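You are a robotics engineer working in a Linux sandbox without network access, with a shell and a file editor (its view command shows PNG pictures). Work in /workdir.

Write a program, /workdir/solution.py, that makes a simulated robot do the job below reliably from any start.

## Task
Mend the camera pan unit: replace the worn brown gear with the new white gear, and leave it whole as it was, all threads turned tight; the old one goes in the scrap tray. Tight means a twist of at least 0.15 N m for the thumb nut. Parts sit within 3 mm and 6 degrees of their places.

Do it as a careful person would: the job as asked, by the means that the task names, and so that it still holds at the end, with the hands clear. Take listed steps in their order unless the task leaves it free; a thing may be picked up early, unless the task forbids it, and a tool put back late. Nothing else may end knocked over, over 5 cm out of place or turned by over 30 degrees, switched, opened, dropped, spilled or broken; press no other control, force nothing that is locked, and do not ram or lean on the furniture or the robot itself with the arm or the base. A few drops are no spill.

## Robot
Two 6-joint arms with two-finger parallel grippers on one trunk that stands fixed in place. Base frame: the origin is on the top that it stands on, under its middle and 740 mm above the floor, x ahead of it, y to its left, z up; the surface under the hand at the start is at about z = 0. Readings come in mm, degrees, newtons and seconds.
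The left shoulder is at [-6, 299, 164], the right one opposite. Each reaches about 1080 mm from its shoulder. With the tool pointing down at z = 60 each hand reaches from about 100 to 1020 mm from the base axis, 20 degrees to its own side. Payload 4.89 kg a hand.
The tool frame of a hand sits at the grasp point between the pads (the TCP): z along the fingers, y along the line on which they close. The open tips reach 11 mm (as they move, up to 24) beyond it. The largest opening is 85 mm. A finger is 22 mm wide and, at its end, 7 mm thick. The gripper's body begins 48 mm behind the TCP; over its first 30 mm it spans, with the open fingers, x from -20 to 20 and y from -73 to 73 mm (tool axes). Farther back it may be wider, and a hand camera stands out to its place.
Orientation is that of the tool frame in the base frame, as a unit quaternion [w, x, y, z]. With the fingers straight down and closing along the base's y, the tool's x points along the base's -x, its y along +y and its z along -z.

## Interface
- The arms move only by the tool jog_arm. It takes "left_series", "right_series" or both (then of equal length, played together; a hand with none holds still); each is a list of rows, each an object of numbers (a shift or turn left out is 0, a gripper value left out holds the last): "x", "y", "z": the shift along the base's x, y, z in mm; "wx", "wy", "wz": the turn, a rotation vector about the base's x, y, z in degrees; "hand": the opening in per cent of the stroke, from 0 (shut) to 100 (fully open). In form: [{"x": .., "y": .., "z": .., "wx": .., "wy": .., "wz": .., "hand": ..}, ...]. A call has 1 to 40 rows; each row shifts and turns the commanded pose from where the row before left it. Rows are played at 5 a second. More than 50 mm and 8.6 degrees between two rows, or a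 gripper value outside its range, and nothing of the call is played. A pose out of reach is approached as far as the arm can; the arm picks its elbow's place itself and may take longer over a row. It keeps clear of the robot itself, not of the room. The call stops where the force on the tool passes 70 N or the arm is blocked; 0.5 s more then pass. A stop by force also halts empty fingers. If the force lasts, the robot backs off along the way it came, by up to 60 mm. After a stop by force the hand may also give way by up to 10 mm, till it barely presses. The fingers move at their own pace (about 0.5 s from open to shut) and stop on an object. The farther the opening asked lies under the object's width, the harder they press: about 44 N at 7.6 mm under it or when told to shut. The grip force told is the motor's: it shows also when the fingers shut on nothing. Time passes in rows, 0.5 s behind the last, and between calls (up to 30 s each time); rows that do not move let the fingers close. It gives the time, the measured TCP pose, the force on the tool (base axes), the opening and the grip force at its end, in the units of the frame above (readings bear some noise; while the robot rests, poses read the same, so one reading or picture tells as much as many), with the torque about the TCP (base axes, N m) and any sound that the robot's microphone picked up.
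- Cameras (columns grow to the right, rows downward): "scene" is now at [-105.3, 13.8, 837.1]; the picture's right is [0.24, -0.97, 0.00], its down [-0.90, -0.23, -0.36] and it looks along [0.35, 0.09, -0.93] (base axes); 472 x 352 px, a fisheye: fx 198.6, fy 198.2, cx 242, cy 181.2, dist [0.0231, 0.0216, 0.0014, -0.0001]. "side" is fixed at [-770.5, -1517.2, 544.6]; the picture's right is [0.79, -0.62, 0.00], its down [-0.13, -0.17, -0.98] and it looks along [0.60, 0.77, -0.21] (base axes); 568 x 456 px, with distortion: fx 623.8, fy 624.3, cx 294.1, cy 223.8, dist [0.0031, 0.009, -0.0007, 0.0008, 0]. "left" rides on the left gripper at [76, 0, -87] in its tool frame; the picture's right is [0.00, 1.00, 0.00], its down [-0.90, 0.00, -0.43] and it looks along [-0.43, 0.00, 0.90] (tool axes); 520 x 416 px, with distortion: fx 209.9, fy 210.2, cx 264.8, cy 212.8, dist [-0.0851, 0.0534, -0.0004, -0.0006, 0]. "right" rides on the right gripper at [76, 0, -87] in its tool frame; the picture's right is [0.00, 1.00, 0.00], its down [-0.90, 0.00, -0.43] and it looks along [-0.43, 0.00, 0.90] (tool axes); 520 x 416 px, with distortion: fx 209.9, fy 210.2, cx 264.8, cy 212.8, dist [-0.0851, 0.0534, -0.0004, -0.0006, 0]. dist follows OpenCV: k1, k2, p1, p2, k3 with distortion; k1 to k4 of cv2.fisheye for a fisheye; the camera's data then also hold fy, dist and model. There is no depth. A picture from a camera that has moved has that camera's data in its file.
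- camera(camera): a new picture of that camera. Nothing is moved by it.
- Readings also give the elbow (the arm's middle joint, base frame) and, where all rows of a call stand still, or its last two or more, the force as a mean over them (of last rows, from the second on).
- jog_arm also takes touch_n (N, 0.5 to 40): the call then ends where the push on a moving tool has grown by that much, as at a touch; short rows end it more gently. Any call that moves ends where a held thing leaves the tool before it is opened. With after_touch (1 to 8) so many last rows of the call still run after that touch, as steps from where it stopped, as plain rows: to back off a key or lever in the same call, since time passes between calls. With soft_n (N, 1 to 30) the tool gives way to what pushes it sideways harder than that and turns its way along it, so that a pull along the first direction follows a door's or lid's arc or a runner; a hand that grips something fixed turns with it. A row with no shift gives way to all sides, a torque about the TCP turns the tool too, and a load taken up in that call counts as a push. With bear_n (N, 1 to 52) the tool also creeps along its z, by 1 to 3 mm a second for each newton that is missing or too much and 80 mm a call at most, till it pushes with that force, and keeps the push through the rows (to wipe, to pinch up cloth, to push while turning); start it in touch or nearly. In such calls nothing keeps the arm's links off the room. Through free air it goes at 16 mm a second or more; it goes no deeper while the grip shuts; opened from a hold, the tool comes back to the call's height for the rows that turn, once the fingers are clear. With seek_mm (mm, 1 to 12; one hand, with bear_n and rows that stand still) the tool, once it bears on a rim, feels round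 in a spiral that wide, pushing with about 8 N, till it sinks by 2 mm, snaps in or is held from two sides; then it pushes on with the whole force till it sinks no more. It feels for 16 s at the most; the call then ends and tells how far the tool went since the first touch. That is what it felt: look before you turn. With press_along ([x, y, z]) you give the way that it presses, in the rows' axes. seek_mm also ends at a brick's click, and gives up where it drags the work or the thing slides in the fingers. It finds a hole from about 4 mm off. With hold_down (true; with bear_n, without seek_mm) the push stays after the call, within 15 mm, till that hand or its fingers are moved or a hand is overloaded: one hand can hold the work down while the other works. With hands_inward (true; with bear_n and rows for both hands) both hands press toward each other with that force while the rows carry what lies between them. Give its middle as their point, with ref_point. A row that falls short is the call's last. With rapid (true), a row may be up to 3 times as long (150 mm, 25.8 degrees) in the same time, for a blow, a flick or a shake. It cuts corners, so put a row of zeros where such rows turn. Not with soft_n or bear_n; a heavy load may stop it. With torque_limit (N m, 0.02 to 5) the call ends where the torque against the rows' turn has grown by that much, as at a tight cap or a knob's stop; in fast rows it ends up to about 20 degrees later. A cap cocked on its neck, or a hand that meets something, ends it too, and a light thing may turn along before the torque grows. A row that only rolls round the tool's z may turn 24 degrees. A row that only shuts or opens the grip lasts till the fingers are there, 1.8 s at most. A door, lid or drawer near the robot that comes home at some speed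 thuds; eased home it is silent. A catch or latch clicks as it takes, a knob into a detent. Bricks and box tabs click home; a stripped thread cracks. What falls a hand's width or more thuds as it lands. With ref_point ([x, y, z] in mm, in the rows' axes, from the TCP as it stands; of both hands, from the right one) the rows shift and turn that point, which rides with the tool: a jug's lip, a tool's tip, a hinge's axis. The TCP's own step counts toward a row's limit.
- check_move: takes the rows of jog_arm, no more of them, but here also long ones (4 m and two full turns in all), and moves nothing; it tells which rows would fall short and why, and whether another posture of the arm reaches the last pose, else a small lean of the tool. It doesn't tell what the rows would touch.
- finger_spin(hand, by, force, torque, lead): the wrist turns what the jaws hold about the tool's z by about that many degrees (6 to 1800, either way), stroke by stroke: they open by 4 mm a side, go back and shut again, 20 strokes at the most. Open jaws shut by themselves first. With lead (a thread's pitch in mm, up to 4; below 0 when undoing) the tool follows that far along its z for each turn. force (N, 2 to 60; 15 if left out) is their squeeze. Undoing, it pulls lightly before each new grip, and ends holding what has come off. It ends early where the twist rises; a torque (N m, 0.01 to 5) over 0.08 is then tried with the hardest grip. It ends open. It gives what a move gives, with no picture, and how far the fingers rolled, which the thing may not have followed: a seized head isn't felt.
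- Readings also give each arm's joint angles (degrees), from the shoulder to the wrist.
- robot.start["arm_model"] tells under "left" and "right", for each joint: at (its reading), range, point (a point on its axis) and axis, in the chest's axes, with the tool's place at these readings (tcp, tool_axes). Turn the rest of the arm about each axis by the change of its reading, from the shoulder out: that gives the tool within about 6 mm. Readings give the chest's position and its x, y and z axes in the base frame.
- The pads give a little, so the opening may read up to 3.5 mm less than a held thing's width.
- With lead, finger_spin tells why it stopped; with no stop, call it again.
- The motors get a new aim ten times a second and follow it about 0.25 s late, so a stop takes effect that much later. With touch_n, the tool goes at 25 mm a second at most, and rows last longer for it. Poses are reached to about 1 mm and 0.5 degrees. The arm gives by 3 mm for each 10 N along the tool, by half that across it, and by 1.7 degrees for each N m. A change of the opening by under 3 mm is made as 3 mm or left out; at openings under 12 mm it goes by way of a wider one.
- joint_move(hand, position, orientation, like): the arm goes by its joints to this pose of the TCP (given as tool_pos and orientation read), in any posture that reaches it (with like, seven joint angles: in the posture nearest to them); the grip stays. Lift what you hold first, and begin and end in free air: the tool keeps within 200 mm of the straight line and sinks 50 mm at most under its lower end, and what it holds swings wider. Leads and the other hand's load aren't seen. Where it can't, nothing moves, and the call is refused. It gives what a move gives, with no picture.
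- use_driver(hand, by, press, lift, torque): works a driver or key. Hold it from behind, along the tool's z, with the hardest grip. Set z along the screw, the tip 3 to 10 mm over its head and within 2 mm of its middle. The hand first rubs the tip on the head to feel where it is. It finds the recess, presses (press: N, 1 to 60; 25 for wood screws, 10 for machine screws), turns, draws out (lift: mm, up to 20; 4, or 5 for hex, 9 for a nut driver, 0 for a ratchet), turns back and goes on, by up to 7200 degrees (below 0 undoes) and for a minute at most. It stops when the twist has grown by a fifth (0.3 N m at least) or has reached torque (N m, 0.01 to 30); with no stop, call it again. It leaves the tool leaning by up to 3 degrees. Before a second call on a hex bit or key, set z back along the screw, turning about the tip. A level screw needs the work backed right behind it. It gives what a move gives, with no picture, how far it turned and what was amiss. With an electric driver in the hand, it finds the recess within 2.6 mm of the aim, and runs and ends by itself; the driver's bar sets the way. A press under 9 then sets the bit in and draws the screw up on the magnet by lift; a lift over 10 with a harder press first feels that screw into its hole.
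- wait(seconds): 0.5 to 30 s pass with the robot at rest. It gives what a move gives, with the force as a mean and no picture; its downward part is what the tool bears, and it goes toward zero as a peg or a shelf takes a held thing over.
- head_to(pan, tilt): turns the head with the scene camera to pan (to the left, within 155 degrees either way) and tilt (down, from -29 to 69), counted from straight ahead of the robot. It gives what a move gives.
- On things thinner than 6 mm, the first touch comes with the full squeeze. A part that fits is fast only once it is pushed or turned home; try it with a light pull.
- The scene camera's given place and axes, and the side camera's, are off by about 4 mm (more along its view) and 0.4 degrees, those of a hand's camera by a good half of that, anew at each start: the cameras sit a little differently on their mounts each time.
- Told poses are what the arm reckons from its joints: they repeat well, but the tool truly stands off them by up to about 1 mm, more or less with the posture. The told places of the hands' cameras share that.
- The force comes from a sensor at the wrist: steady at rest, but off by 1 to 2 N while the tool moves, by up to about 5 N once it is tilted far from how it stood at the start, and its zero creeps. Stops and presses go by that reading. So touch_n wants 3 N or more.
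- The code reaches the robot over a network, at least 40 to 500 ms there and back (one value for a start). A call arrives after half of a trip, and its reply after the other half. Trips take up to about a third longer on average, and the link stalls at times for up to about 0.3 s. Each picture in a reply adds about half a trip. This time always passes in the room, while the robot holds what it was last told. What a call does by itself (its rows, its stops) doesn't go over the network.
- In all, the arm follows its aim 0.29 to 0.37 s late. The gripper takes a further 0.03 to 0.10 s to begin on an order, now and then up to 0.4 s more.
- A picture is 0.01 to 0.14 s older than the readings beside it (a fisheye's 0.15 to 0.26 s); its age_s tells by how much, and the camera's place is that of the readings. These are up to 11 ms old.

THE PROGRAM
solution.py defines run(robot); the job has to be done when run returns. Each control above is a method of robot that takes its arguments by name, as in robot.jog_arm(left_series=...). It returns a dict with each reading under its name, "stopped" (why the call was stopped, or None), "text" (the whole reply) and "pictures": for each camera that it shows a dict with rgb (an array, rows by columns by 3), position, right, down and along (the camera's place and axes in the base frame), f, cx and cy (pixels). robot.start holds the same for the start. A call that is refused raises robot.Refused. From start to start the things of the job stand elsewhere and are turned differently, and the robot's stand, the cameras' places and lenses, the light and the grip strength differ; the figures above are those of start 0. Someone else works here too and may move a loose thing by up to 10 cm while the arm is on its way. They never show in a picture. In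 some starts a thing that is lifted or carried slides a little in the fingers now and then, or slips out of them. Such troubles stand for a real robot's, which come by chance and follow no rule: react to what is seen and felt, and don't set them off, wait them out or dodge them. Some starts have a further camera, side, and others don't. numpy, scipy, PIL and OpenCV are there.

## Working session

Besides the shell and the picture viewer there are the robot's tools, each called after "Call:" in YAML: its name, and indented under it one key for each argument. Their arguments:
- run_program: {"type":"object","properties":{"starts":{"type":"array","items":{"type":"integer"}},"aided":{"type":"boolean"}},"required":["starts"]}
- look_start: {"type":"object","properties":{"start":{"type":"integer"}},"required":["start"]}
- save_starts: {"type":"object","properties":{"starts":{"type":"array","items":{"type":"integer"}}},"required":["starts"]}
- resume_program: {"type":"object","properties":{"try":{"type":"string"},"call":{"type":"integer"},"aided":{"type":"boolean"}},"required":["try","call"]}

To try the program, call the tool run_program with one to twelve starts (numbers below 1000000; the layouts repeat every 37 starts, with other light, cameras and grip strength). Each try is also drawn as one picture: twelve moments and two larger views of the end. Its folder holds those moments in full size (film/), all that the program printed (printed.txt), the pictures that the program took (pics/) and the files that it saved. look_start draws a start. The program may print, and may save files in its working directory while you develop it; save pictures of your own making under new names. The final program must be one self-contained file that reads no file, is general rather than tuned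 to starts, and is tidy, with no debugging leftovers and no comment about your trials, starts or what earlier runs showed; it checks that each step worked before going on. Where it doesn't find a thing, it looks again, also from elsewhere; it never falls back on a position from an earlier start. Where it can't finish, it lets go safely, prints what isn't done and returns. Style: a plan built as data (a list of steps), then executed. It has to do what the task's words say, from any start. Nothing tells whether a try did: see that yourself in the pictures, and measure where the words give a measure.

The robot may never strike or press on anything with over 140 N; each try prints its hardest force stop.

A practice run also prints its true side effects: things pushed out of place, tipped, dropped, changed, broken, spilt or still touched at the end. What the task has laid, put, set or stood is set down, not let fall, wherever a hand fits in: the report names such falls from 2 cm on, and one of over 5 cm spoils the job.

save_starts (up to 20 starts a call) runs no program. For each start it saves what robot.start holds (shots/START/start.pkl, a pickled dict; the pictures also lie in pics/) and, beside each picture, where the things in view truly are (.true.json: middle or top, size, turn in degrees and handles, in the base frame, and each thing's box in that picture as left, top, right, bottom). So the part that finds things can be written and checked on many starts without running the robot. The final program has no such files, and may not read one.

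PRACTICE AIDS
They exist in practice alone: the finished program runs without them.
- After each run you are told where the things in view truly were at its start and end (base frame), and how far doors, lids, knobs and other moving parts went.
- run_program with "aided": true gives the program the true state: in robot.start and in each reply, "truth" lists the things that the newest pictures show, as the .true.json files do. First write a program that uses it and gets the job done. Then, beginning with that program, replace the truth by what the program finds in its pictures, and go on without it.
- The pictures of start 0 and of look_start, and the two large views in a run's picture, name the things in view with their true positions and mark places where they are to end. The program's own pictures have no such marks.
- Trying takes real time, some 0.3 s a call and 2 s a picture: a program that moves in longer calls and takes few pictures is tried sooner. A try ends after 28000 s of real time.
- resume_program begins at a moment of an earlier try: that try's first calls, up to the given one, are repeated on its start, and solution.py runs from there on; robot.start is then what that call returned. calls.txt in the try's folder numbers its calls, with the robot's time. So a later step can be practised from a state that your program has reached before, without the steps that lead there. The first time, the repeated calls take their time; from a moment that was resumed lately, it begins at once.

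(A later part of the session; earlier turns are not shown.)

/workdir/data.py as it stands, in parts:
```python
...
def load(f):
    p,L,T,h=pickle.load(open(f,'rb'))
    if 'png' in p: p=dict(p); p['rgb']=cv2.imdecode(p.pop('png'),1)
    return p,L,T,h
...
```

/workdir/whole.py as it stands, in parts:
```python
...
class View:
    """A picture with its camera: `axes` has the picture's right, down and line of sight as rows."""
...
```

Call:
run_program:
  starts: [247,248,249,250,251,252,253,254,255,256,257,258]

```text
start 247: the program ran to its end; ended at 1626 s after 519 calls; force stops 0; side effects: none; picture: runs/040_start247/film.png
truly, at the start (base frame, mm): pan unit housing middle [248.0, -112.0, 48.0], turned -38.0 degrees; white gear middle [228.0, 160.0, 15.0], turned -110.0 degrees; blue gear middle [249.0, -113.0, 65.0], turned -38.0 degrees; brass output gear middle [274.0, -132.0, 87.0], turned -38.0 degrees; bearing plate middle [248.0, -112.0, 81.0], turned -38.0 degrees; thumb nut middle [186.0, -64.0, 92.0], turned -38.0 degrees; thumb nut middle [310.0, -160.0, 92.0], turned -38.0 degrees; study camera middle [270.0, -137.0, 123.0], turned -38.0 degrees; worn brown gear middle [226.0, -96.0, 57.0], turned -38.0 degrees; pan scrap top [249.0, -440.0, 4.0], turned -118.0 degrees; pan unit leaflet middle [473.0, -222.0, 133.0], turned -89.0 degrees; scrap tray middle [249.0, -440.0, 9.0], turned -118.0 degrees
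truly, at the end (base frame, mm): pan unit housing middle [244.0, -116.0, 48.0], turned -37.0 degrees; white gear middle [223.0, -100.0, 57.0], turned 143.0 degrees; blue gear middle [246.0, -116.0, 65.0], turned -37.0 degrees; brass output gear middle [270.0, -135.0, 87.0], turned -37.0 degrees; bearing plate middle [244.0, -115.0, 81.0], turned -37.0 degrees; thumb nut middle [182.0, -68.0, 92.0], turned -49.0 degrees; thumb nut middle [306.0, -163.0, 92.0], turned 67.0 degrees; study camera middle [267.0, -140.0, 123.0], turned -38.0 degrees; worn brown gear middle [250.0, -441.0, 15.0], turned -60.0 degrees; pan scrap top [249.0, -440.0, 4.0], turned -118.0 degrees
scrap the worn brown gear: the right hand has no room or reach
scrap the worn brown gear: the fingers did not close on the worn brown gear
The worn gear is in the scrap tray, and the unit is whole again with the new gear in it.

start 248: the program ran to its end; ended at 1320 s after 445 calls; force stops 0; side effects: none; picture: runs/040_start248/film.png
truly, at the start (base frame, mm): pan unit housing middle [157.0, 22.0, 48.0], turned -79.0 degrees; white gear middle [327.0, 304.0, 15.0], turned -113.0 degrees; blue gear middle [158.0, 20.0, 65.0], turned -79.0 degrees; brass output gear middle [164.0, -10.0, 87.0], turned -79.0 degrees; bearing plate middle [157.0, 22.0, 81.0], turned -79.0 degrees; thumb nut middle [142.0, 99.0, 92.0], turned -79.0 degrees; thumb nut middle [173.0, -54.0, 92.0], turned -79.0 degrees; study camera middle [158.0, -11.0, 123.0], turned -79.0 degrees; worn brown gear middle [152.0, 49.0, 57.0], turned -79.0 degrees; pan scrap top [179.0, -195.0, 4.0], turned -131.0 degrees; pan unit leaflet middle [412.0, -36.0, 133.0], turned -97.0 degrees; spares tray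 middle [327.0, 304.0, 9.0], turned -113.0 degrees
truly, at the end (base frame, mm): pan unit housing middle [156.0, 21.0, 48.0], turned -79.0 degrees; white gear middle [151.0, 48.0, 57.0], turned 97.0 degrees; blue gear middle [157.0, 19.0, 65.0], turned -79.0 degrees; brass output gear middle [163.0, -11.0, 87.0], turned -79.0 degrees; bearing plate middle [156.0, 22.0, 80.0], turned -79.0 degrees; thumb nut middle [141.0, 98.0, 92.0], turned -163.0 degrees; thumb nut middle [171.0, -56.0, 92.0], turned -36.0 degrees; study camera middle [157.0, -12.0, 123.0], turned -79.0 degrees; worn brown gear middle [179.0, -195.0, 15.0], turned -120.0 degrees; pan scrap top [179.0, -195.0, 4.0], turned -131.0 degrees
The worn gear is in the scrap tray, and the unit is whole again with the new gear in it.

start 249: the program ran to its end; ended at 1492 s after 475 calls; force stops 0; side effects: none; picture: runs/040_start249/film.png
truly, at the start (base frame, mm): pan unit housing middle [164.0, -52.0, 48.0], turned -138.0 degrees; white gear middle [135.0, 264.0, 15.0], turned -62.0 degrees; blue gear middle [163.0, -53.0, 65.0], turned -138.0 degrees; brass output gear middle [140.0, -74.0, 87.0], turned -138.0 degrees; bearing plate middle [164.0, -52.0, 81.0], turned -138.0 degrees; thumb nut middle [223.0, 0.0, 92.0], turned -138.0 degrees; thumb nut middle [106.0, -104.0, 92.0], turned -138.0 degrees; study camera middle [136.0, -69.0, 123.0], turned -138.0 degrees; worn brown gear middle [185.0, -34.0, 57.0], turned -138.0 degrees; pan scrap top [275.0, -350.0, 4.0], turned -100.0 degrees; pan unit leaflet middle [407.0, -36.0, 133.0], turned -96.0 degrees; scrap tray middle [275.0, -350.0, 9.0], turned -100.0 degrees
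truly, at the end (base frame, mm): pan unit housing middle [162.0, -49.0, 48.0], turned -138.0 degrees; white gear middle [182.0, -31.0, 57.0], turned 20.0 degrees; blue gear middle [161.0, -51.0, 65.0], turned -138.0 degrees; brass output gear middle [138.0, -71.0, 87.0], turned -138.0 degrees; bearing plate middle [162.0, -49.0, 81.0], turned -138.0 degrees; thumb nut middle [220.0, 3.0, 92.0], turned -34.0 degrees; thumb nut middle [104.0, -101.0, 92.0], turned -23.0 degrees; study camera middle [134.0, -67.0, 123.0], turned -138.0 degrees; worn brown gear middle [295.0, -333.0, 15.0], turned -30.0 degrees; pan scrap top [275.0, -350.0, 4.0], turned -100.0 degrees
scrap the worn brown gear: the left hand has no room or reach
The worn gear is in the scrap tray, and the unit is whole again with the new gear in it.

start 250: the program ran to its end; ended at 1395 s after 451 calls; force stops 0; side effects: none; picture: runs/040_start250/film.png
truly, at the start (base frame, mm): pan unit housing middle [185.0, 87.0, 48.0], turned -98.0 degrees; white gear middle [358.0, 255.0, 15.0], turned -94.0 degrees; blue gear middle [185.0, 85.0, 65.0], turned -98.0 degrees; bearing plate middle [185.0, 87.0, 81.0], turned -98.0 degrees; thumb nut middle [197.0, 164.0, 92.0], turned -98.0 degrees; thumb nut middle [174.0, 10.0, 92.0], turned -98.0 degrees; study camera middle [174.0, 55.0, 123.0], turned -98.0 degrees; pan scrap top [207.0, -273.0, 4.0], turned -91.0 degrees; pan unit leaflet middle [505.0, -131.0, 133.0], turned -92.0 degrees; spares tray middle [358.0, 255.0, 9.0], turned -94.0 degrees
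truly, at the end (base frame, mm): pan unit housing middle [182.0, 89.0, 48.0], turned -98.0 degrees; white gear middle [185.0, 115.0, 57.0], turned 88.0 degrees; blue gear middle [181.0, 87.0, 65.0], turned -98.0 degrees; bearing plate middle [182.0, 89.0, 81.0], turned -98.0 degrees; thumb nut middle [193.0, 166.0, 92.0], turned -21.0 degrees; thumb nut middle [170.0, 12.0, 92.0], turned -4.0 degrees; study camera middle [171.0, 57.0, 123.0], turned -98.0 degrees; worn brown gear middle [208.0, -273.0, 15.0], turned -120.0 degrees; pan scrap top [207.0, -273.0, 4.0], turned -91.0 degrees
put on the brass output gear: the brass output gear does not go down its pin
The worn gear is in the scrap tray, and the unit is whole again with the new gear in it.

start 251: the program ran to its end; ended at 1364 s after 464 calls; force stops 0; side effects: none; picture: runs/040_start251/film.png
truly, at the start (base frame, mm): pan unit housing middle [229.0, -50.0, 48.0], turned -68.0 degrees; white gear middle [121.0, 256.0, 15.0], turned -93.0 degrees; blue gear middle [229.0, -52.0, 65.0], turned -68.0 degrees; brass output gear middle [241.0, -81.0, 87.0], turned -68.0 degrees; bearing plate middle [229.0, -50.0, 81.0], turned -68.0 degrees; thumb nut middle [200.0, 22.0, 92.0], turned -68.0 degrees; thumb nut middle [257.0, -123.0, 92.0], turned -68.0 degrees; study camera middle [235.0, -83.0, 123.0], turned -68.0 degrees; worn brown gear middle [219.0, -25.0, 57.0], turned -68.0 degrees; pan scrap top [230.0, -276.0, 4.0], turned -70.0 degrees; pan unit leaflet middle [468.0, 30.0, 133.0], turned -78.0 degrees
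truly, at the end (base frame, mm): pan unit housing middle [227.0, -50.0, 48.0], turned -68.0 degrees; white gear middle [216.0, -25.0, 57.0], turned 118.0 degrees; blue gear middle [228.0, -52.0, 65.0], turned -68.0 degrees; brass output gear middle [239.0, -81.0, 87.0], turned -28.0 degrees; bearing plate middle [227.0, -50.0, 80.0], turned -68.0 degrees; thumb nut middle [198.0, 22.0, 92.0], turned 163.0 degrees; thumb nut middle [256.0, -122.0, 92.0], turned -165.0 degrees; study camera middle [234.0, -83.0, 123.0], turned -68.0 degrees; worn brown gear middle [230.0, -277.0, 15.0], turned -90.0 degrees; pan scrap top [230.0, -276.0, 4.0], turned -70.0 degrees
The worn gear is in the scrap tray, and the unit is whole again with the new gear in it.

start 252: the program ran to its end; ended at 1373 s after 416 calls; force stops 0; side effects: none; picture: runs/040_start252/film.png
truly, at the start (base frame, mm): pan unit housing middle [193.0, -234.0, 48.0], turned -128.0 degrees; white gear middle [295.0, 178.0, 15.0], turned -128.0 degrees; blue gear middle [192.0, -235.0, 65.0], turned -128.0 degrees; brass output gear middle [173.0, -260.0, 87.0], turned -128.0 degrees; bearing plate middle [193.0, -234.0, 81.0], turned -128.0 degrees; thumb nut middle [241.0, -172.0, 92.0], turned -128.0 degrees; thumb nut middle [145.0, -295.0, 92.0], turned -128.0 degrees; study camera middle [168.0, -256.0, 123.0], turned -128.0 degrees; worn brown gear middle [209.0, -212.0, 57.0], turned -128.0 degrees; pan scrap top [225.0, -444.0, 4.0], turned -86.0 degrees; pan unit leaflet middle [442.0, -156.0, 133.0], turned -86.0 degrees; spares tray middle [295.0, 178.0, 9.0], turned -128.0 degrees
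truly, at the end (base frame, mm): pan unit housing middle [191.0, -232.0, 48.0], turned -128.0 degrees; white gear middle [208.0, -211.0, 57.0], turned 58.0 degrees; blue gear middle [190.0, -233.0, 65.0], turned -120.0 degrees; brass output gear middle [171.0, -258.0, 87.0], turned -128.0 degrees; bearing plate middle [191.0, -232.0, 81.0], turned -128.0 degrees; thumb nut middle [239.0, -170.0, 92.0], turned -41.0 degrees; thumb nut middle [144.0, -293.0, 92.0], turned 152.0 degrees; study camera middle [166.0, -255.0, 123.0], turned -128.0 degrees; worn brown gear middle [225.0, -444.0, 15.0], turned -150.0 degrees; pan scrap top [225.0, -444.0, 4.0], turned -86.0 degrees
The worn gear is in the scrap tray, and the unit is whole again with the new gear in it.

start 253: the program ran to its end; ended at 1357 s after 416 calls; force stops 0; side effects: none; picture: runs/040_start253/film.png
truly, at the start (base frame, mm): pan unit housing middle [153.0, -3.0, 48.0], turned -48.0 degrees; white gear middle [292.0, 311.0, 15.0], turned -93.0 degrees; blue gear middle [154.0, -4.0, 65.0], turned -48.0 degrees; brass output gear middle [175.0, -27.0, 87.0], turned -48.0 degrees; bearing plate middle [153.0, -3.0, 81.0], turned -48.0 degrees; thumb nut middle [101.0, 55.0, 92.0], turned -48.0 degrees; thumb nut middle [205.0, -61.0, 92.0], turned -48.0 degrees; study camera middle [171.0, -31.0, 123.0], turned -48.0 degrees; worn brown gear middle [135.0, 17.0, 57.0], turned -48.0 degrees; pan scrap top [356.0, -353.0, 4.0], turned -109.0 degrees; pan unit leaflet middle [494.0, 8.0, 133.0], turned -84.0 degrees; scrap tray middle [356.0, -353.0, 9.0], turned -109.0 degrees
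truly, at the end (base frame, mm): pan unit housing middle [153.0, -1.0, 48.0], turned -48.0 degrees; white gear middle [134.0, 19.0, 57.0], turned 165.0 degrees; blue gear middle [154.0, -2.0, 65.0], turned -48.0 degrees; brass output gear middle [174.0, -26.0, 87.0], turned -47.0 degrees; bearing plate middle [152.0, -1.0, 80.0], turned -48.0 degrees; thumb nut middle [101.0, 57.0, 92.0], turned -8.0 degrees; thumb nut middle [205.0, -59.0, 92.0], turned -30.0 degrees; study camera middle [170.0, -30.0, 123.0], turned -48.0 degrees; worn brown gear middle [351.0, -371.0, 15.0], turned -99.0 degrees; pan scrap top [356.0, -353.0, 4.0], turned -109.0 degrees
The worn gear is in the scrap tray, and the unit is whole again with the new gear in it.

start 254: the program ran to its end; ended at 1492 s after 567 calls; force stops 0; side effects: none; picture: runs/040_start254/film.png
truly, at the start (base frame, mm): pan unit housing middle [286.0, 86.0, 48.0], turned -93.0 degrees; white gear middle [140.0, 212.0, 15.0], turned -84.0 degrees; blue gear middle [286.0, 84.0, 65.0], turned -93.0 degrees; brass output gear middle [284.0, 53.0, 87.0], turned -93.0 degrees; bearing plate middle [286.0, 86.0, 81.0], turned -93.0 degrees; thumb nut middle [289.0, 164.0, 92.0], turned -93.0 degrees; thumb nut middle [282.0, 8.0, 92.0], turned -93.0 degrees; study camera middle [278.0, 54.0, 123.0], turned -93.0 degrees; worn brown gear middle [287.0, 113.0, 57.0], turned -93.0 degrees; pan scrap top [191.0, -130.0, 4.0], turned -130.0 degrees; pan unit leaflet middle [462.0, -45.0, 133.0], turned -86.0 degrees
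truly, at the end (base frame, mm): pan unit housing middle [284.0, 86.0, 48.0], turned -93.0 degrees; white gear middle [285.0, 113.0, 57.0], turned 81.0 degrees; blue gear middle [284.0, 84.0, 65.0], turned -103.0 degrees; brass output gear middle [282.0, 53.0, 87.0], turned -94.0 degrees; bearing plate middle [284.0, 87.0, 81.0], turned -93.0 degrees; thumb nut middle [288.0, 164.0, 92.0], turned -88.0 degrees; thumb nut middle [280.0, 8.0, 92.0], turned -162.0 degrees; study camera middle [276.0, 54.0, 123.0], turned -93.0 degrees; worn brown gear middle [191.0, -130.0, 15.0], turned -120.0 degrees; pan scrap top [191.0, -130.0, 4.0], turned -130.0 degrees
put on the thumb nut at the output end: the thumb nut at the output end slipped out of the fingers
put on the thumb nut at the output end: the right hand has no room or reach
The worn gear is in the scrap tray, and the unit is whole again with the new gear in it.

start 255: the program ran to its end; ended at 1522 s after 480 calls; force stops 0; side effects: none; picture: runs/040_start255/film.png
truly, at the start (base frame, mm): pan unit housing middle [265.0, 54.0, 48.0], turned -64.0 degrees; white gear middle [221.0, 278.0, 15.0], turned -68.0 degrees; blue gear middle [266.0, 52.0, 65.0], turned -64.0 degrees; brass output gear middle [279.0, 24.0, 87.0], turned -64.0 degrees; bearing plate middle [265.0, 54.0, 81.0], turned -64.0 degrees; thumb nut middle [231.0, 125.0, 92.0], turned -64.0 degrees; thumb nut middle [299.0, -16.0, 92.0], turned -64.0 degrees; study camera middle [274.0, 22.0, 123.0], turned -64.0 degrees; worn brown gear middle [253.0, 79.0, 57.0], turned -64.0 degrees; pan scrap top [235.0, -202.0, 4.0], turned 165.0 degrees; pan unit leaflet middle [477.0, 45.0, 133.0], turned -87.0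 degrees; scrap tray middle [235.0, -202.0, 9.0], turned 165.0 degrees
truly, at the end (base frame, mm): pan unit housing middle [263.0, 52.0, 48.0], turned -65.0 degrees; white gear middle [252.0, 76.0, 57.0], turned 117.0 degrees; blue gear middle [264.0, 51.0, 65.0], turned -64.0 degrees; brass output gear middle [277.0, 22.0, 87.0], turned -123.0 degrees; bearing plate middle [263.0, 53.0, 80.0], turned -65.0 degrees; thumb nut middle [230.0, 123.0, 92.0], turned 43.0 degrees; thumb nut middle [296.0, -19.0, 92.0], turned 83.0 degrees; study camera middle [272.0, 20.0, 123.0], turned -65.0 degrees; worn brown gear middle [236.0, -203.0, 15.0], turned -90.0 degrees; pan scrap top [235.0, -202.0, 4.0], turned 165.0 degrees
put on the brass output gear: the fingers did not close on the brass output gear
put on the brass output gear: the brass output gear does not go down its pin
The worn gear is in the scrap tray, and the unit is whole again with the new gear in it.

start 256: the program ran to its end; ended at 1325 s after 445 calls; force stops 0; side effects: none; picture: runs/040_start256/film.png
truly, at the start (base frame, mm): pan unit housing middle [151.0, 55.0, 48.0], turned -70.0 degrees; white gear middle [205.0, 279.0, 15.0], turned -104.0 degrees; blue gear middle [152.0, 53.0, 65.0], turned -70.0 degrees; brass output gear middle [162.0, 24.0, 87.0], turned -70.0 degrees; bearing plate middle [151.0, 55.0, 81.0], turned -70.0 degrees; thumb nut middle [124.0, 128.0, 92.0], turned -70.0 degrees; thumb nut middle [178.0, -19.0, 92.0], turned -70.0 degrees; study camera middle [156.0, 22.0, 123.0], turned -70.0 degrees; worn brown gear middle [142.0, 80.0, 57.0], turned -70.0 degrees; pan scrap top [159.0, -214.0, 4.0], turned -68.0 degrees; pan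 unit leaflet middle [441.0, -93.0, 133.0], turned -74.0 degrees; spares tray middle [205.0, 279.0, 9.0], turned -104.0 degrees
truly, at the end (base frame, mm): pan unit housing middle [149.0, 53.0, 48.0], turned -71.0 degrees; white gear middle [140.0, 78.0, 57.0], turned 105.0 degrees; blue gear middle [150.0, 51.0, 65.0], turned -71.0 degrees; brass output gear middle [160.0, 22.0, 87.0], turned -70.0 degrees; bearing plate middle [149.0, 53.0, 81.0], turned -71.0 degrees; thumb nut middle [123.0, 126.0, 92.0], turned 152.0 degrees; thumb nut middle [175.0, -21.0, 92.0], turned -131.0 degrees; study camera middle [154.0, 20.0, 123.0], turned -71.0 degrees; worn brown gear middle [160.0, -215.0, 15.0], turned -90.0 degrees; pan scrap top [159.0, -214.0, 4.0], turned -68.0 degrees
The worn gear is in the scrap tray, and the unit is whole again with the new gear in it.

start 257: the program ran to its end; ended at 1675 s after 649 calls; force stops 0; side effects: none; picture: runs/040_start257/film.png
truly, at the start (base frame, mm): pan unit housing middle [152.0, -128.0, 48.0], turned -20.0 degrees; white gear middle [310.0, 199.0, 15.0], turned -83.0 degrees; blue gear middle [153.0, -128.0, 65.0], turned -20.0 degrees; brass output gear middle [183.0, -139.0, 87.0], turned -20.0 degrees; bearing plate middle [152.0, -128.0, 81.0], turned -20.0 degrees; thumb nut middle [78.0, -101.0, 92.0], turned -20.0 degrees; thumb nut middle [225.0, -155.0, 92.0], turned -20.0 degrees; study camera middle [180.0, -145.0, 123.0], turned -20.0 degrees; worn brown gear middle [126.0, -118.0, 57.0], turned -20.0 degrees; pan scrap top [260.0, -389.0, 4.0], turned -84.0 degrees; pan unit leaflet middle [460.0, -247.0, 133.0], turned -95.0 degrees; scrap tray middle [260.0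, -389.0, 9.0], turned -84.0 degrees; spares tray middle [310.0, 199.0, 9.0], turned -83.0 degrees
truly, at the end (base frame, mm): pan unit housing middle [151.0, -127.0, 48.0], turned -19.0 degrees; white gear middle [126.0, -118.0, 57.0], turned 156.0 degrees; bearing plate middle [151.0, -128.0, 81.0], turned -19.0 degrees; thumb nut middle [78.0, -101.0, 92.0], turned 60.0 degrees; thumb nut middle [225.0, -153.0, 92.0], turned 23.0 degrees; study camera middle [180.0, -144.0, 123.0], turned -19.0 degrees; worn brown gear middle [259.0, -390.0, 15.0], turned -30.0 degrees; pan scrap top [260.0, -389.0, 4.0], turned -84.0 degrees
take off the bearing plate: the bearing plate slipped out of the fingers
put on the blue gear: the fingers met something on their way down to the blue gear
put on the brass output gear: the brass output gear slipped out of the fingers
put on the thumb nut at the motor end: the left hand has no room or reach
put on the thumb nut at the output end: the thumb nut at the output end slipped out of the fingers
The worn gear is in the scrap tray, and the unit is whole again with the new gear in it.

start 258: the program ran to its end; ended at 1481 s after 495 calls; force stops 0; side effects: none; picture: runs/040_start258/film.png
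truly, at the start (base frame, mm): pan unit housing middle [171.0, 109.0, 48.0], turned -147.0 degrees; white gear middle [234.0, 355.0, 15.0], turned -109.0 degrees; blue gear middle [170.0, 108.0, 65.0], turned -147.0 degrees; brass output gear middle [144.0, 91.0, 87.0], turned -147.0 degrees; bearing plate middle [171.0, 109.0, 81.0], turned -147.0 degrees; thumb nut middle [237.0, 151.0, 92.0], turned -147.0 degrees; thumb nut middle [106.0, 67.0, 92.0], turned -147.0 degrees; study camera middle [140.0, 96.0, 123.0], turned -147.0 degrees; worn brown gear middle [194.0, 123.0, 57.0], turned -147.0 degrees; pan scrap top [283.0, -325.0, 4.0], turned -97.0 degrees; pan unit leaflet middle [465.0, 85.0, 133.0], turned -89.0 degrees; spares tray middle [234.0, 355.0, 9.0], turned -109.0 degrees
truly, at the end (base frame, mm): pan unit housing middle [171.0, 107.0, 48.0], turned -147.0 degrees; white gear middle [195.0, 122.0, 57.0], turned 33.0 degrees; blue gear middle [169.0, 106.0, 65.0], turned -139.0 degrees; brass output gear middle [144.0, 89.0, 87.0], turned -148.0 degrees; orange spacer middle [194.0, 121.0, 72.0], turned -147.0 degrees; bearing plate middle [172.0, 107.0, 81.0], turned -147.0 degrees; thumb nut middle [237.0, 149.0, 92.0], turned -102.0 degrees; thumb nut middle [106.0, 65.0, 92.0], turned 29.0 degrees; study camera middle [141.0, 94.0, 123.0], turned -148.0 degrees; worn brown gear middle [283.0, -325.0, 15.0], turned -180.0 degrees; pan scrap top [283.0, -325.0, 4.0], turned -97.0 degrees
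put on the thumb nut at the output end: the thumb nut at the output end slipped out of the fingers
The worn gear is in the scrap tray, and the unit is whole again with the new gear in it.
```

```bash
cd /workdir && cp solution.py old/final_040.py && rm -rf old/src_040 && cp -r src old/src_040 && ls runs/040_start257 && cat runs/040_start257/printed.txt | tail -20 && head -c 1500 runs/040_start257/calls.txt; cat lg.sh; cat summ.py | head -40
```

```text
calls.txt
film
film.png
pics
printed.txt
solution.py
take off the bearing plate: the bearing plate slipped out of the fingers
put on the blue gear: the fingers met something on their way down to the blue gear
put on the brass output gear: the brass output gear slipped out of the fingers
put on the thumb nut at the motor end: the left hand has no room or reach
put on the thumb nut at the output end: the thumb nut at the output end slipped out of the fingers
The worn gear is in the scrap tray, and the unit is whole again with the new gear in it.
1 1.7 s jog_arm
2 6.2 s jog_arm
3 8.0 s jog_arm
4 11.0 s jog_arm
5 12.5 s head_to
6 12.7 s camera
7 12.8 s camera
8 13.1 s camera
9 19.3 s jog_arm
10 19.4 s check_move
11 22.3 s jog_arm
12 22.5 s camera
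13 23.3 s check_move
14 26.7 s jog_arm
15 26.9 s camera
16 27.1 s check_move
17 30.6 s jog_arm
18 30.7 s camera
19 30.9 s check_move
20 32.2 s jog_arm
21 32.3 s camera
22 32.5 s check_move
23 33.8 s jog_arm
24 36.9 s jog_arm
25 37.1 s camera
26 37.3 s check_move
27 40.6 s jog_arm
28 41.7 s jog_arm
29 41.9 s camera
30 42.1 s check_move
31 43.3 s jog_arm
32 43.5 s camera
33 44.0 s check_move
34 45.1 s jog_arm
35 45.3 s camera
36 45.6 s check_move
37 46.8 s jog_arm
38 47.9 s jog_arm
39 50.9 s jog_arm
40 52.6 s jog_arm
41 54.2 s jog_arm
42 55.3 s jog_arm
43 55.6 s check_move
44 61.7 s jog_arm
45 63.0 s jog_arm
46 67.8 s jog_arm
47 69.0 s jog_arm
48 70.8 s jog_arm
49 71.9 s check_move
50 72.0 s check_move
51 73.9 s jog_arm
52 74.0 s camera
53 74.3 s check_move
54 75.8 s jog_arm
55 79.9 s jog_arm
56 144.3 s finger_spin
57 215.9 s finger_spin
58 246.5 s finger_spin
59 247.4 s jog_arm
60 248.6 s jog_arm
61 249.8 s jog_arm
62 249.9 s check_move
63 251.2 s jog_arm
64 252.7 s jog_arm
65 254.1 s jog_arm
66 257.7 s jog_arm
67 258.9 s jog_arm
68 260.8 s jog_arm
69 261.0 s check_move
70 262.6 s jog_arm
71 262.8 s camera
72 263.1 s check_move
73 264.3 s jog_arm
74 265.7 s jog_arm
75 269.8 s jog_arm
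76 341.1 s finger_spin
77 412.5 s finger_spin
78 443.3 s finger_spin
79 444.2 s jog_arm
80 445.#!/bin/bash
# compact log view: lg.sh dir from-pattern nlines
grep -v "^  #[0-9]* picture" $1/log.txt | awk -v p="$2" 'index($0,p){f=1} f' | sed -e 's/stopped in row \([0-9]*\) ([a-z]* hand): /S\1 /; s/ M\[[^]]*\]//; s/jog_ //; s/hardest press of base[^|]*| stops so far: [0-9]*//; s/the commanded pose.*//' | cut -c1-${4:-190} | head -${3:-100}
import sys,glob,pickle,numpy as np,re
from scipy.spatial.transform import Rotation as Rot
for d in sys.argv[1:]:
    out=[]
    for tag in ['whitegrip','whiteair','whiteair2','whiteair3']:
        for f in glob.glob(d+'/p*_%s.pkl'%tag):
            p,L,T,h=pickle.load(open(f,'rb'))
            q=L[h+'_orientation']; R=Rot.from_quat([q[1],q[2],q[3],q[0]]).as_matrix()
            t=[t for t in T if t['name']=='white gear']
            if t: out.append('%s t%d w%.1f'%(np.round(R.T@(np.array(t[0]['centre'])-L[h+'_tool_pos']),0).astype(int),t[0]['tilt'],L[h+'_grip_width']))
            else: out.append('none')
    txt=open(d+'/log.txt').read() if glob.glob(d+'/log.txt') else ''
    odd=[l[:200] for l in txt.split('\n') if ('stopped' in l and 'TOUCH' not in l) or 'heard' in l or 'out of reach' in l]
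    print(d[5:],' | '.join(out),open(d+'/printed.txt').read()[:60],*odd)
```

View /workdir/runs/040_start257/film.png

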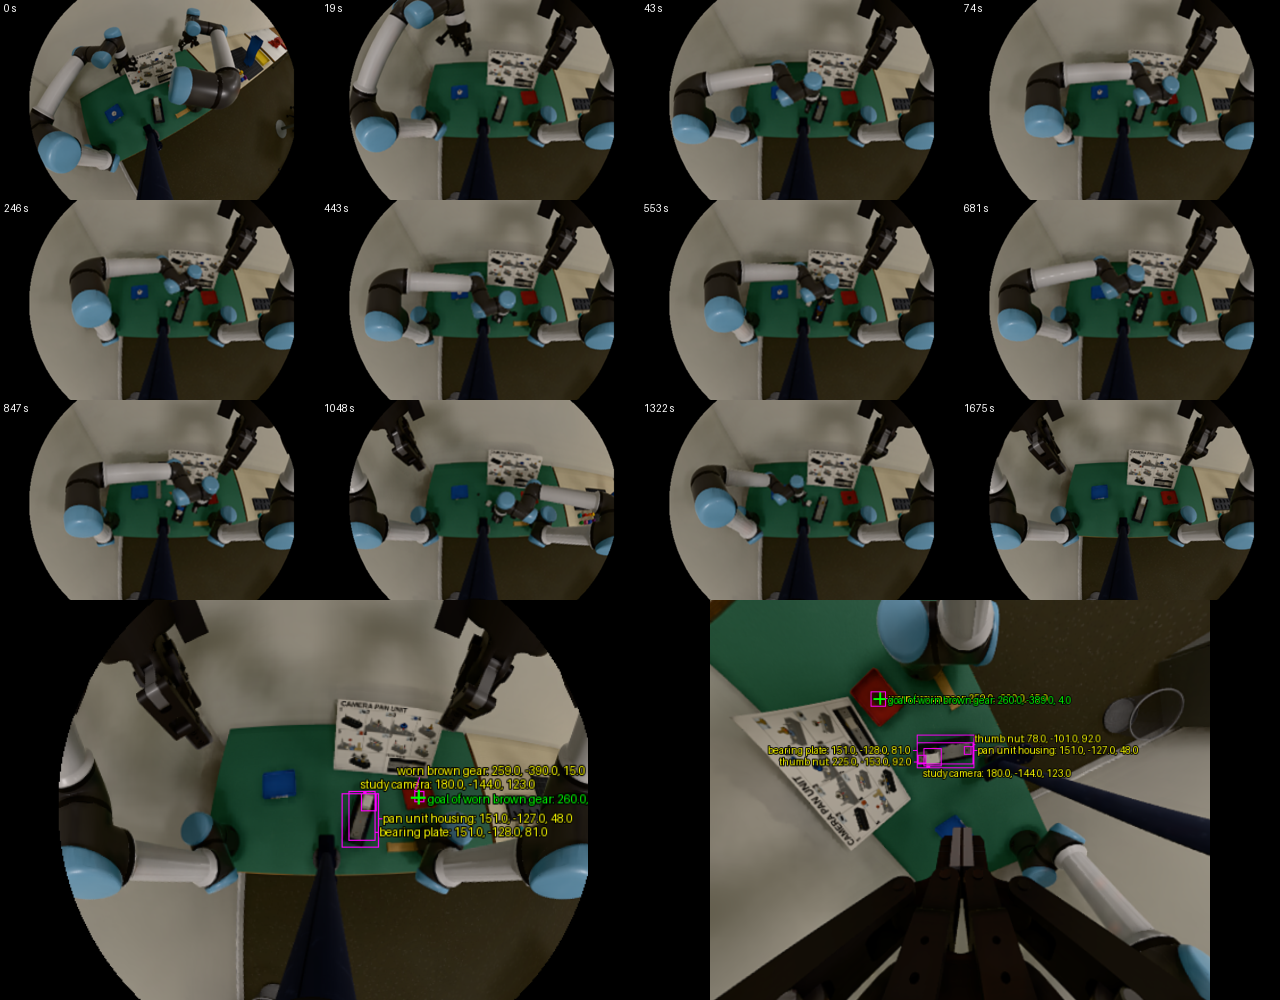

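```bash
cd /workdir && cat mont.py | head -40; ls runs/040_start257/pics | wc -l; ls runs/040_start257/pics | tail -12; cat t46.py
```

```text
import sys,cv2,numpy as np
def mont(files,out,cols=3,scale=1.0,labels=True):
    ims=[cv2.imread(f) for f in files]
    h=max(i.shape[0] for i in ims);w=max(i.shape[1] for i in ims)
    rows=(len(ims)+cols-1)//cols
    M=np.zeros((rows*h,cols*w,3),np.uint8)
    for k,i in enumerate(ims):
        i=i.copy()
        if labels: cv2.putText(i,'/'.join(files[k].split('/')[-3:]).replace('/pics','')[-34:],(4,14),0,0.45,(0,255,255),1)
        M[k//cols*h:k//cols*h+i.shape[0],k%cols*w:k%cols*w+i.shape[1]]=i
    if scale!=1: M=cv2.resize(M,None,fx=scale,fy=scale,interpolation=cv2.INTER_CUBIC if scale>1 else cv2.INTER_AREA)
    cv2.imwrite(out,M)
if __name__=='__main__':
    mont(sys.argv[4:],sys.argv[1],int(sys.argv[2]),float(sys.argv[3]))
178
627_left.json
627_left.png
644_left.json
644_left.png
647_left.json
647_left.png
664_left.json
664_left.png
668_left.json
668_left.png
689_left.json
689_left.png
import pickle,glob,sys
d=sys.argv[1]; lo,hi=int(sys.argv[2]),int(sys.argv[3]); names=sys.argv[4:]
for f in sorted(glob.glob(d+'/p*.pkl')):
    n=int(f.split('/p')[-1].split('_')[0])
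    if lo<=n<=hi:
        p,r,T,c=pickle.load(open(f,'rb'))
        print(n,[(t['name'][:8],t.get('centre'),t.get('yaw'),t.get('tilt'),t.get('foot_top_z')) for t in T if any(x in t['name'] for x in names)])
```

```bash
cd /workdir && cat > t50.py <<'EOF'
# montage: for each run, the close-up just before the plate goes on (4th+ from the end) and the last close-up, cropped
import sys,glob,cv2,numpy as np
dirs=sys.argv[2:]
tiles=[]
for d in dirs:
    fs=sorted(glob.glob(d+'/pics/*.png'))
    i=cv2.imread(fs[-1]); 
    i=i[40:230,120:400].astype(np.float32)
    i=np.clip(255*(i/np.percentile(i,99))**0.6,0,255).astype(np.uint8)
    i=cv2.resize(i,None,fx=1.5,fy=1.5,interpolation=cv2.INTER_CUBIC)
    cv2.putText(i,d.split('_')[-1],(4,14),0,0.5,(0,255,255),1)
    tiles.append(i)
while len(tiles)%3: tiles.append(0*tiles[0])
cv2.imwrite(sys.argv[1],np.vstack([np.hstack(tiles[k:k+3]) for k in range(0,len(tiles),3)]))
EOF
python3 t50.py v/end040.png runs/040_start*
```

```text
(no output)
```

View /workdir/v/end040.png

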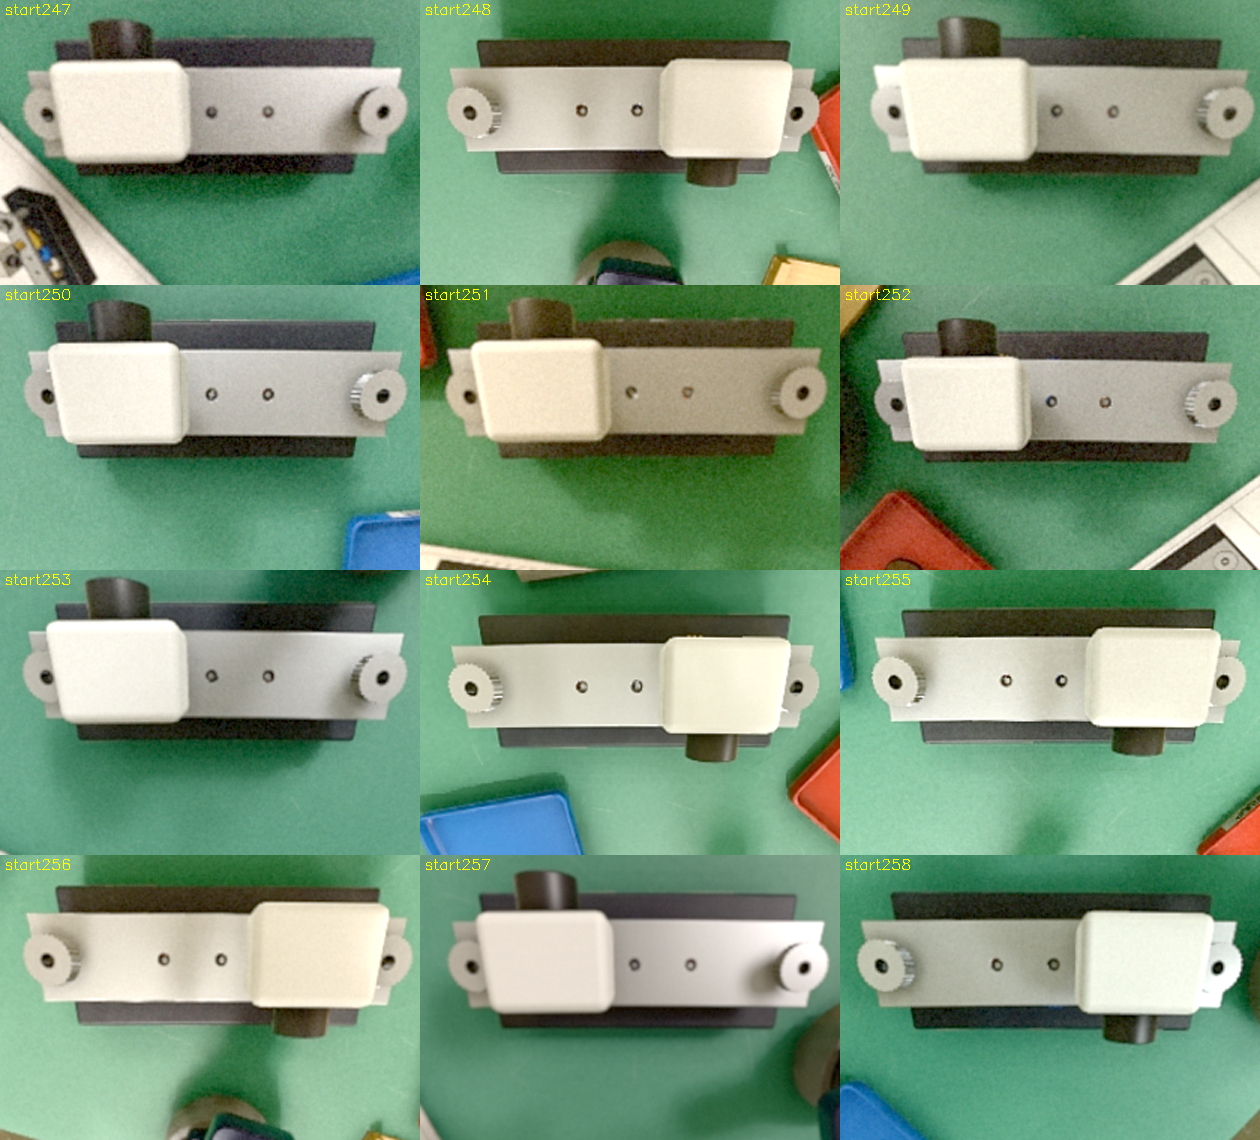

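```bash
cd /workdir && cat > t51.py <<'EOF'
# montage: for each run, the last close-up of the unit in which the gears are uncovered
import sys,glob,cv2,json,numpy as np
import whole as W
dirs=sys.argv[2:]
tiles=[]
for d in dirs:
    fs=sorted(glob.glob(d+'/pics/*.png'),key=lambda f:int(f.split('/')[-1].split('_')[0]))
    for f in fs[::-1]:
        j=json.load(open(f[:-3]+'json')); 
        if abs(j['position'][2]-262)>4: continue
        j['rgb']=cv2.imread(f)[...,::-1]
        try: c=W.View(j).colours
        except Exception: continue
        if c['blue'][95:135,240:290].mean()>0.2 and c['dark'][70:160,170:360].mean()>0.2: break
    i=cv2.imread(f)
    i=i[40:230,120:400].astype(np.float32)
    i=np.clip(255*(i/np.percentile(i,99))**0.6,0,255).astype(np.uint8)
    i=cv2.resize(i,None,fx=1.5,fy=1.5,interpolation=cv2.INTER_CUBIC)
    cv2.putText(i,d.split('_')[-1]+' '+f.split('/')[-1],(4,14),0,0.5,(0,255,255),1)
    tiles.append(i)
while len(tiles)%3: tiles.append(0*tiles[0])
cv2.imwrite(sys.argv[1],np.vstack([np.hstack(tiles[k:k+3]) for k in range(0,len(tiles),3)]))
EOF
python3 t51.py v/train040.png runs/040_start*
```

```text
(no output)
```

View /workdir/v/train040.png

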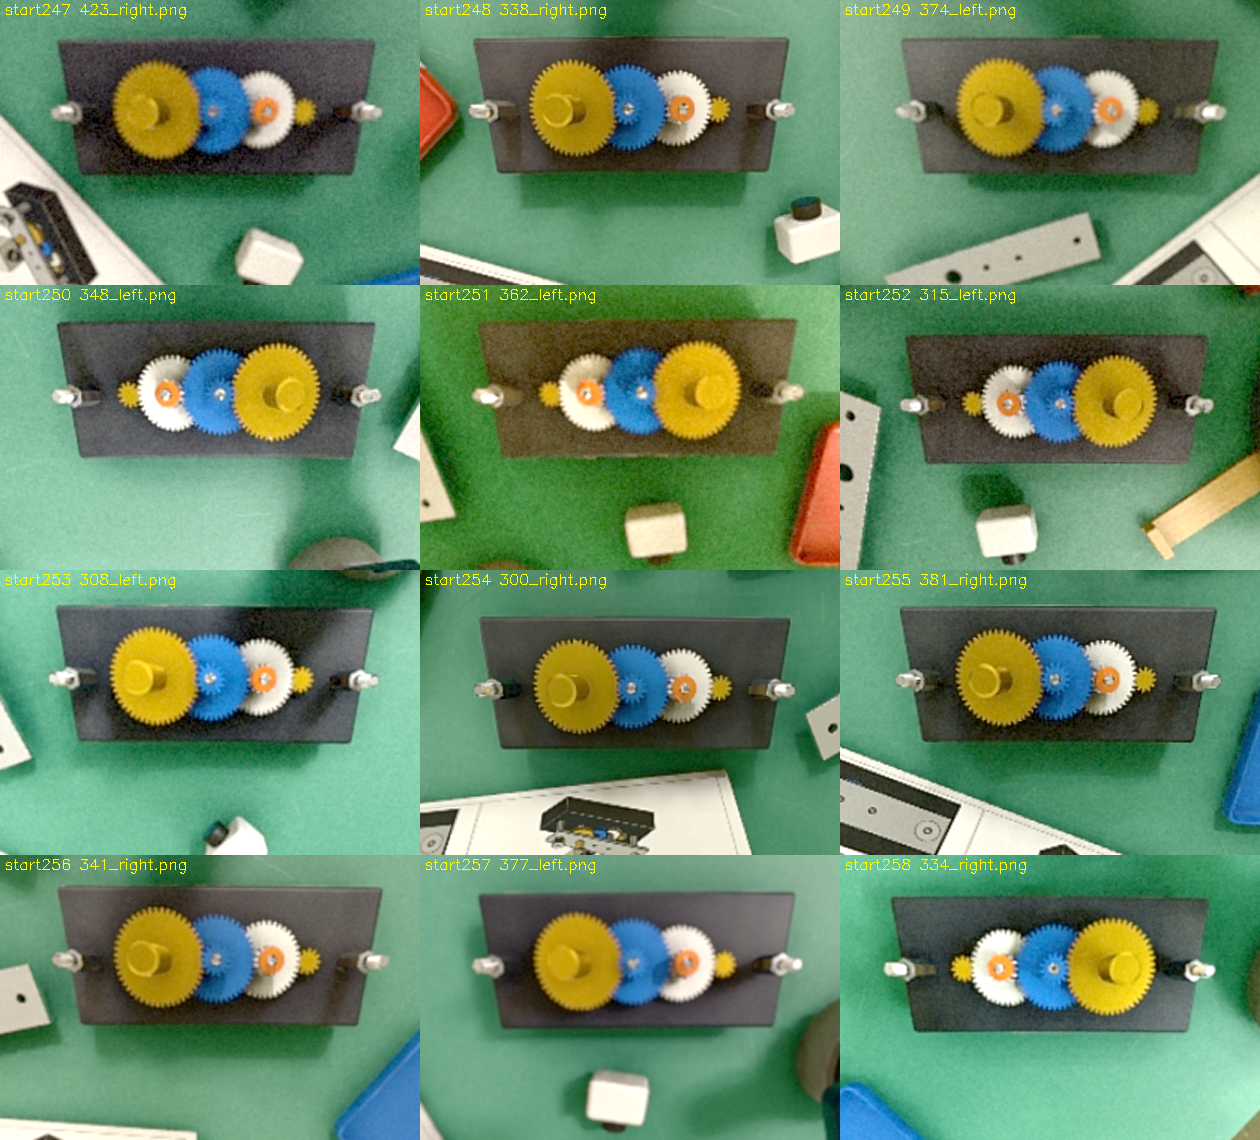

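```bash
cd /workdir && for d in runs/0*; do n=${d#runs/}; b=${n%%_*}; if [ -f $d/solution.py ] && ! grep -q "class Dropper\|deliberate\|x_tumble" $d/solution.py && grep -q "^PLAN" $d/solution.py; then echo $b; fi; done | sort | uniq -c; echo; for d in runs/0*; do if [ -f $d/solution.py ] && ! grep -q "class Dropper\|deliberate\|x_tumble" $d/solution.py && grep -q "^PLAN" $d/solution.py; then grep -h ": " $d/printed.txt | grep -v "^ \|^==\|^#" | sed "s|^|${d#runs/} |" | cut -c1-170; fi; done | grep -v "no room or reach" | tail -80
```

```text
      1 020
      1 021
      1 022
      1 023
      1 024
      1 025
      8 026
      1 028
      8 029
     12 030
     12 036
     12 037
     12 038
      1 039
     12 040

026_start57 put on the blue gear: the fingers met something on their way down to the blue gear
026_start57 Not done: put on the blue gear; put on the brass output gear; put on the spacer; put on the bearing plate; put on the thumb nut at the motor end; tighten the 
026_start59 put on the brass output gear: the brass output gear is not to be seen on its pin
026_start59 put on the brass output gear: the brass output gear is not to be seen on its pin
026_start59 put on the brass output gear: the brass output gear is not to be seen on its pin
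026_start59 put on the brass output gear: the brass output gear is not to be seen on its pin
026_start59 put on the brass output gear: the brass output gear is not to be seen on its pin
026_start62 put on the brass output gear: the brass output gear is not to be found
026_start62 put on the brass output gear: the brass output gear is not to be found
026_start62 put on the brass output gear: the brass output gear is not to be found
026_start62 put on the brass output gear: the brass output gear is not to be found
026_start62 put on the brass output gear: the brass output gear is not to be found
026_start62 put on the brass output gear: the brass output gear is not to be found
026_start62 Not done: put on the brass output gear; put on the spacer; put on the bearing plate; put on the thumb nut at the motor end; tighten the thumb nut at the motor
026_start67 take off the bearing plate: the left hand did not get where it was sent
026_start67 take off the bearing plate: the left hand did not get where it was sent
026_start67 put on the brass output gear: the brass output gear is not to be found
026_start67 put on the brass output gear: the brass output gear is not to be found
026_start67 put on the brass output gear: the brass output gear is not to be found
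026_start67 put on the brass output gear: the brass output gear is not to be found
026_start67 put on the brass output gear: the brass output gear is not to be found
026_start67 put on the brass output gear: the brass output gear is not to be found
026_start67 Not done: put on the brass output gear; put on the spacer; put on the bearing plate; put on the thumb nut at the motor end; tighten the thumb nut at the motor
029_start2 put on the spacer: the fingers did not close on the spacer
029_start20 put on the new white gear: the fingers did not close on the new white gear
029_start35 put on the thumb nut at the output end: the thumb nut at the output end slipped out of the fingers
029_start35 put on the thumb nut at the output end: the thumb nut at the output end is not to be found
029_start35 put on the thumb nut at the output end: the thumb nut at the output end is not to be found
029_start35 put on the thumb nut at the output end: the thumb nut at the output end is not to be found
029_start35 put on the thumb nut at the output end: the thumb nut at the output end is not to be found
029_start35 put on the thumb nut at the output end: the thumb nut at the output end is not to be found
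029_start35 Not done: put on the thumb nut at the output end; tighten the thumb nut at the output end; put on the study camera
029_start57 take off the brass output gear: the brass output gear did not meet the ground where it should
029_start57 recover: the brass output gear did not meet the ground where it should
029_start57 recover: the brass output gear did not meet the ground where it should
029_start57 recover: the brass output gear did not meet the ground where it should
029_start57 recover: the brass output gear did not meet the ground where it should
029_start57 recover: the brass output gear did not meet the ground where it should
029_start57 recover: the brass output gear did not meet the ground where it should
029_start57 KeyError: Part(name='brass output gear', blocks=[(Disc(diameter=48, u=0.0, v=0.0, band=0.0), 50)], pattern=[('brown', 5, Disc(diameter=45, u=0.0, v=0.0, band=
029_start67 put on the blue gear: the blue gear does not go down its pin
030_start101 scrap the worn brown gear: the fingers did not close on the worn brown gear
030_start103 Not done: put on the thumb nut at the motor end; tighten the thumb nut at the motor end; put on the thumb nut at the output end; tighten the thumb nut at the
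030_start106 put on the blue gear: the fingers did not close on the blue gear
030_start111 put on the blue gear: the fingers did not close on the blue gear
036_start200 put on the bearing plate: the bearing plate does not go down its pin
036_start200 put on the bearing plate: the bearing plate slipped out of the fingers
036_start203 put on the blue gear: the fingers met something on their way down to the blue gear
036_start204 put on the bearing plate: the bearing plate does not go down its pin
036_start204 put on the bearing plate: the bearing plate does not go down its pin
036_start206 take off the spacer: the spacer slipped out of the fingers
036_start209 take off the blue gear: the fingers met something on their way down to the blue gear
036_start209 take off the blue gear: the fingers met something on their way down to the blue gear
036_start210 take off the blue gear: the fingers met something on their way down to the blue gear
036_start210 put on the new white gear: the fingers did not close on the new white gear
036_start210 put on the bearing plate: the bearing plate does not go down its pin
037_start220 put on the thumb nut at the output end: the fingers did not close on the thumb nut at the output end
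037_start222 take off the bearing plate: the bearing plate slipped out of the fingers
037_start222 put on the study camera: the study camera does not go down its pin
037_start222 put on the study camera: the fingers met something on their way down to the study camera
038_start224 put on the blue gear: the fingers did not close on the blue gear
038_start226 take off the thumb nut at the output end: the thumb nut at the output end slipped out of the fingers
038_start226 take off the thumb nut at the output end: the fingers did not close on the thumb nut at the output end
038_start230 put on the thumb nut at the output end: the fingers did not close on the thumb nut at the output end
038_start233 take off the bearing plate: the bearing plate slipped out of the fingers
038_start233 put on the thumb nut at the motor end: the thumb nut at the motor end slipped out of the fingers
038_start233 put on the thumb nut at the motor end: the thumb nut at the motor end slipped out of the fingers
038_start233 put on the thumb nut at the motor end: the thumb nut at the motor end slipped out of the fingers
038_start233 put on the thumb nut at the motor end: the fingers did not close on the thumb nut at the motor end
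038_start233 put on the thumb nut at the motor end: the fingers did not close on the thumb nut at the motor end
040_start247 scrap the worn brown gear: the fingers did not close on the worn brown gear
040_start250 put on the brass output gear: the brass output gear does not go down its pin
040_start254 put on the thumb nut at the output end: the thumb nut at the output end slipped out of the fingers
040_start255 put on the brass output gear: the fingers did not close on the brass output gear
040_start255 put on the brass output gear: the brass output gear does not go down its pin
040_start257 take off the bearing plate: the bearing plate slipped out of the fingers
040_start257 put on the blue gear: the fingers met something on their way down to the blue gear
040_start257 put on the brass output gear: the brass output gear slipped out of the fingers
040_start257 put on the thumb nut at the output end: the thumb nut at the output end slipped out of the fingers
040_start258 put on the thumb nut at the output end: the thumb nut at the output end slipped out of the fingers
```

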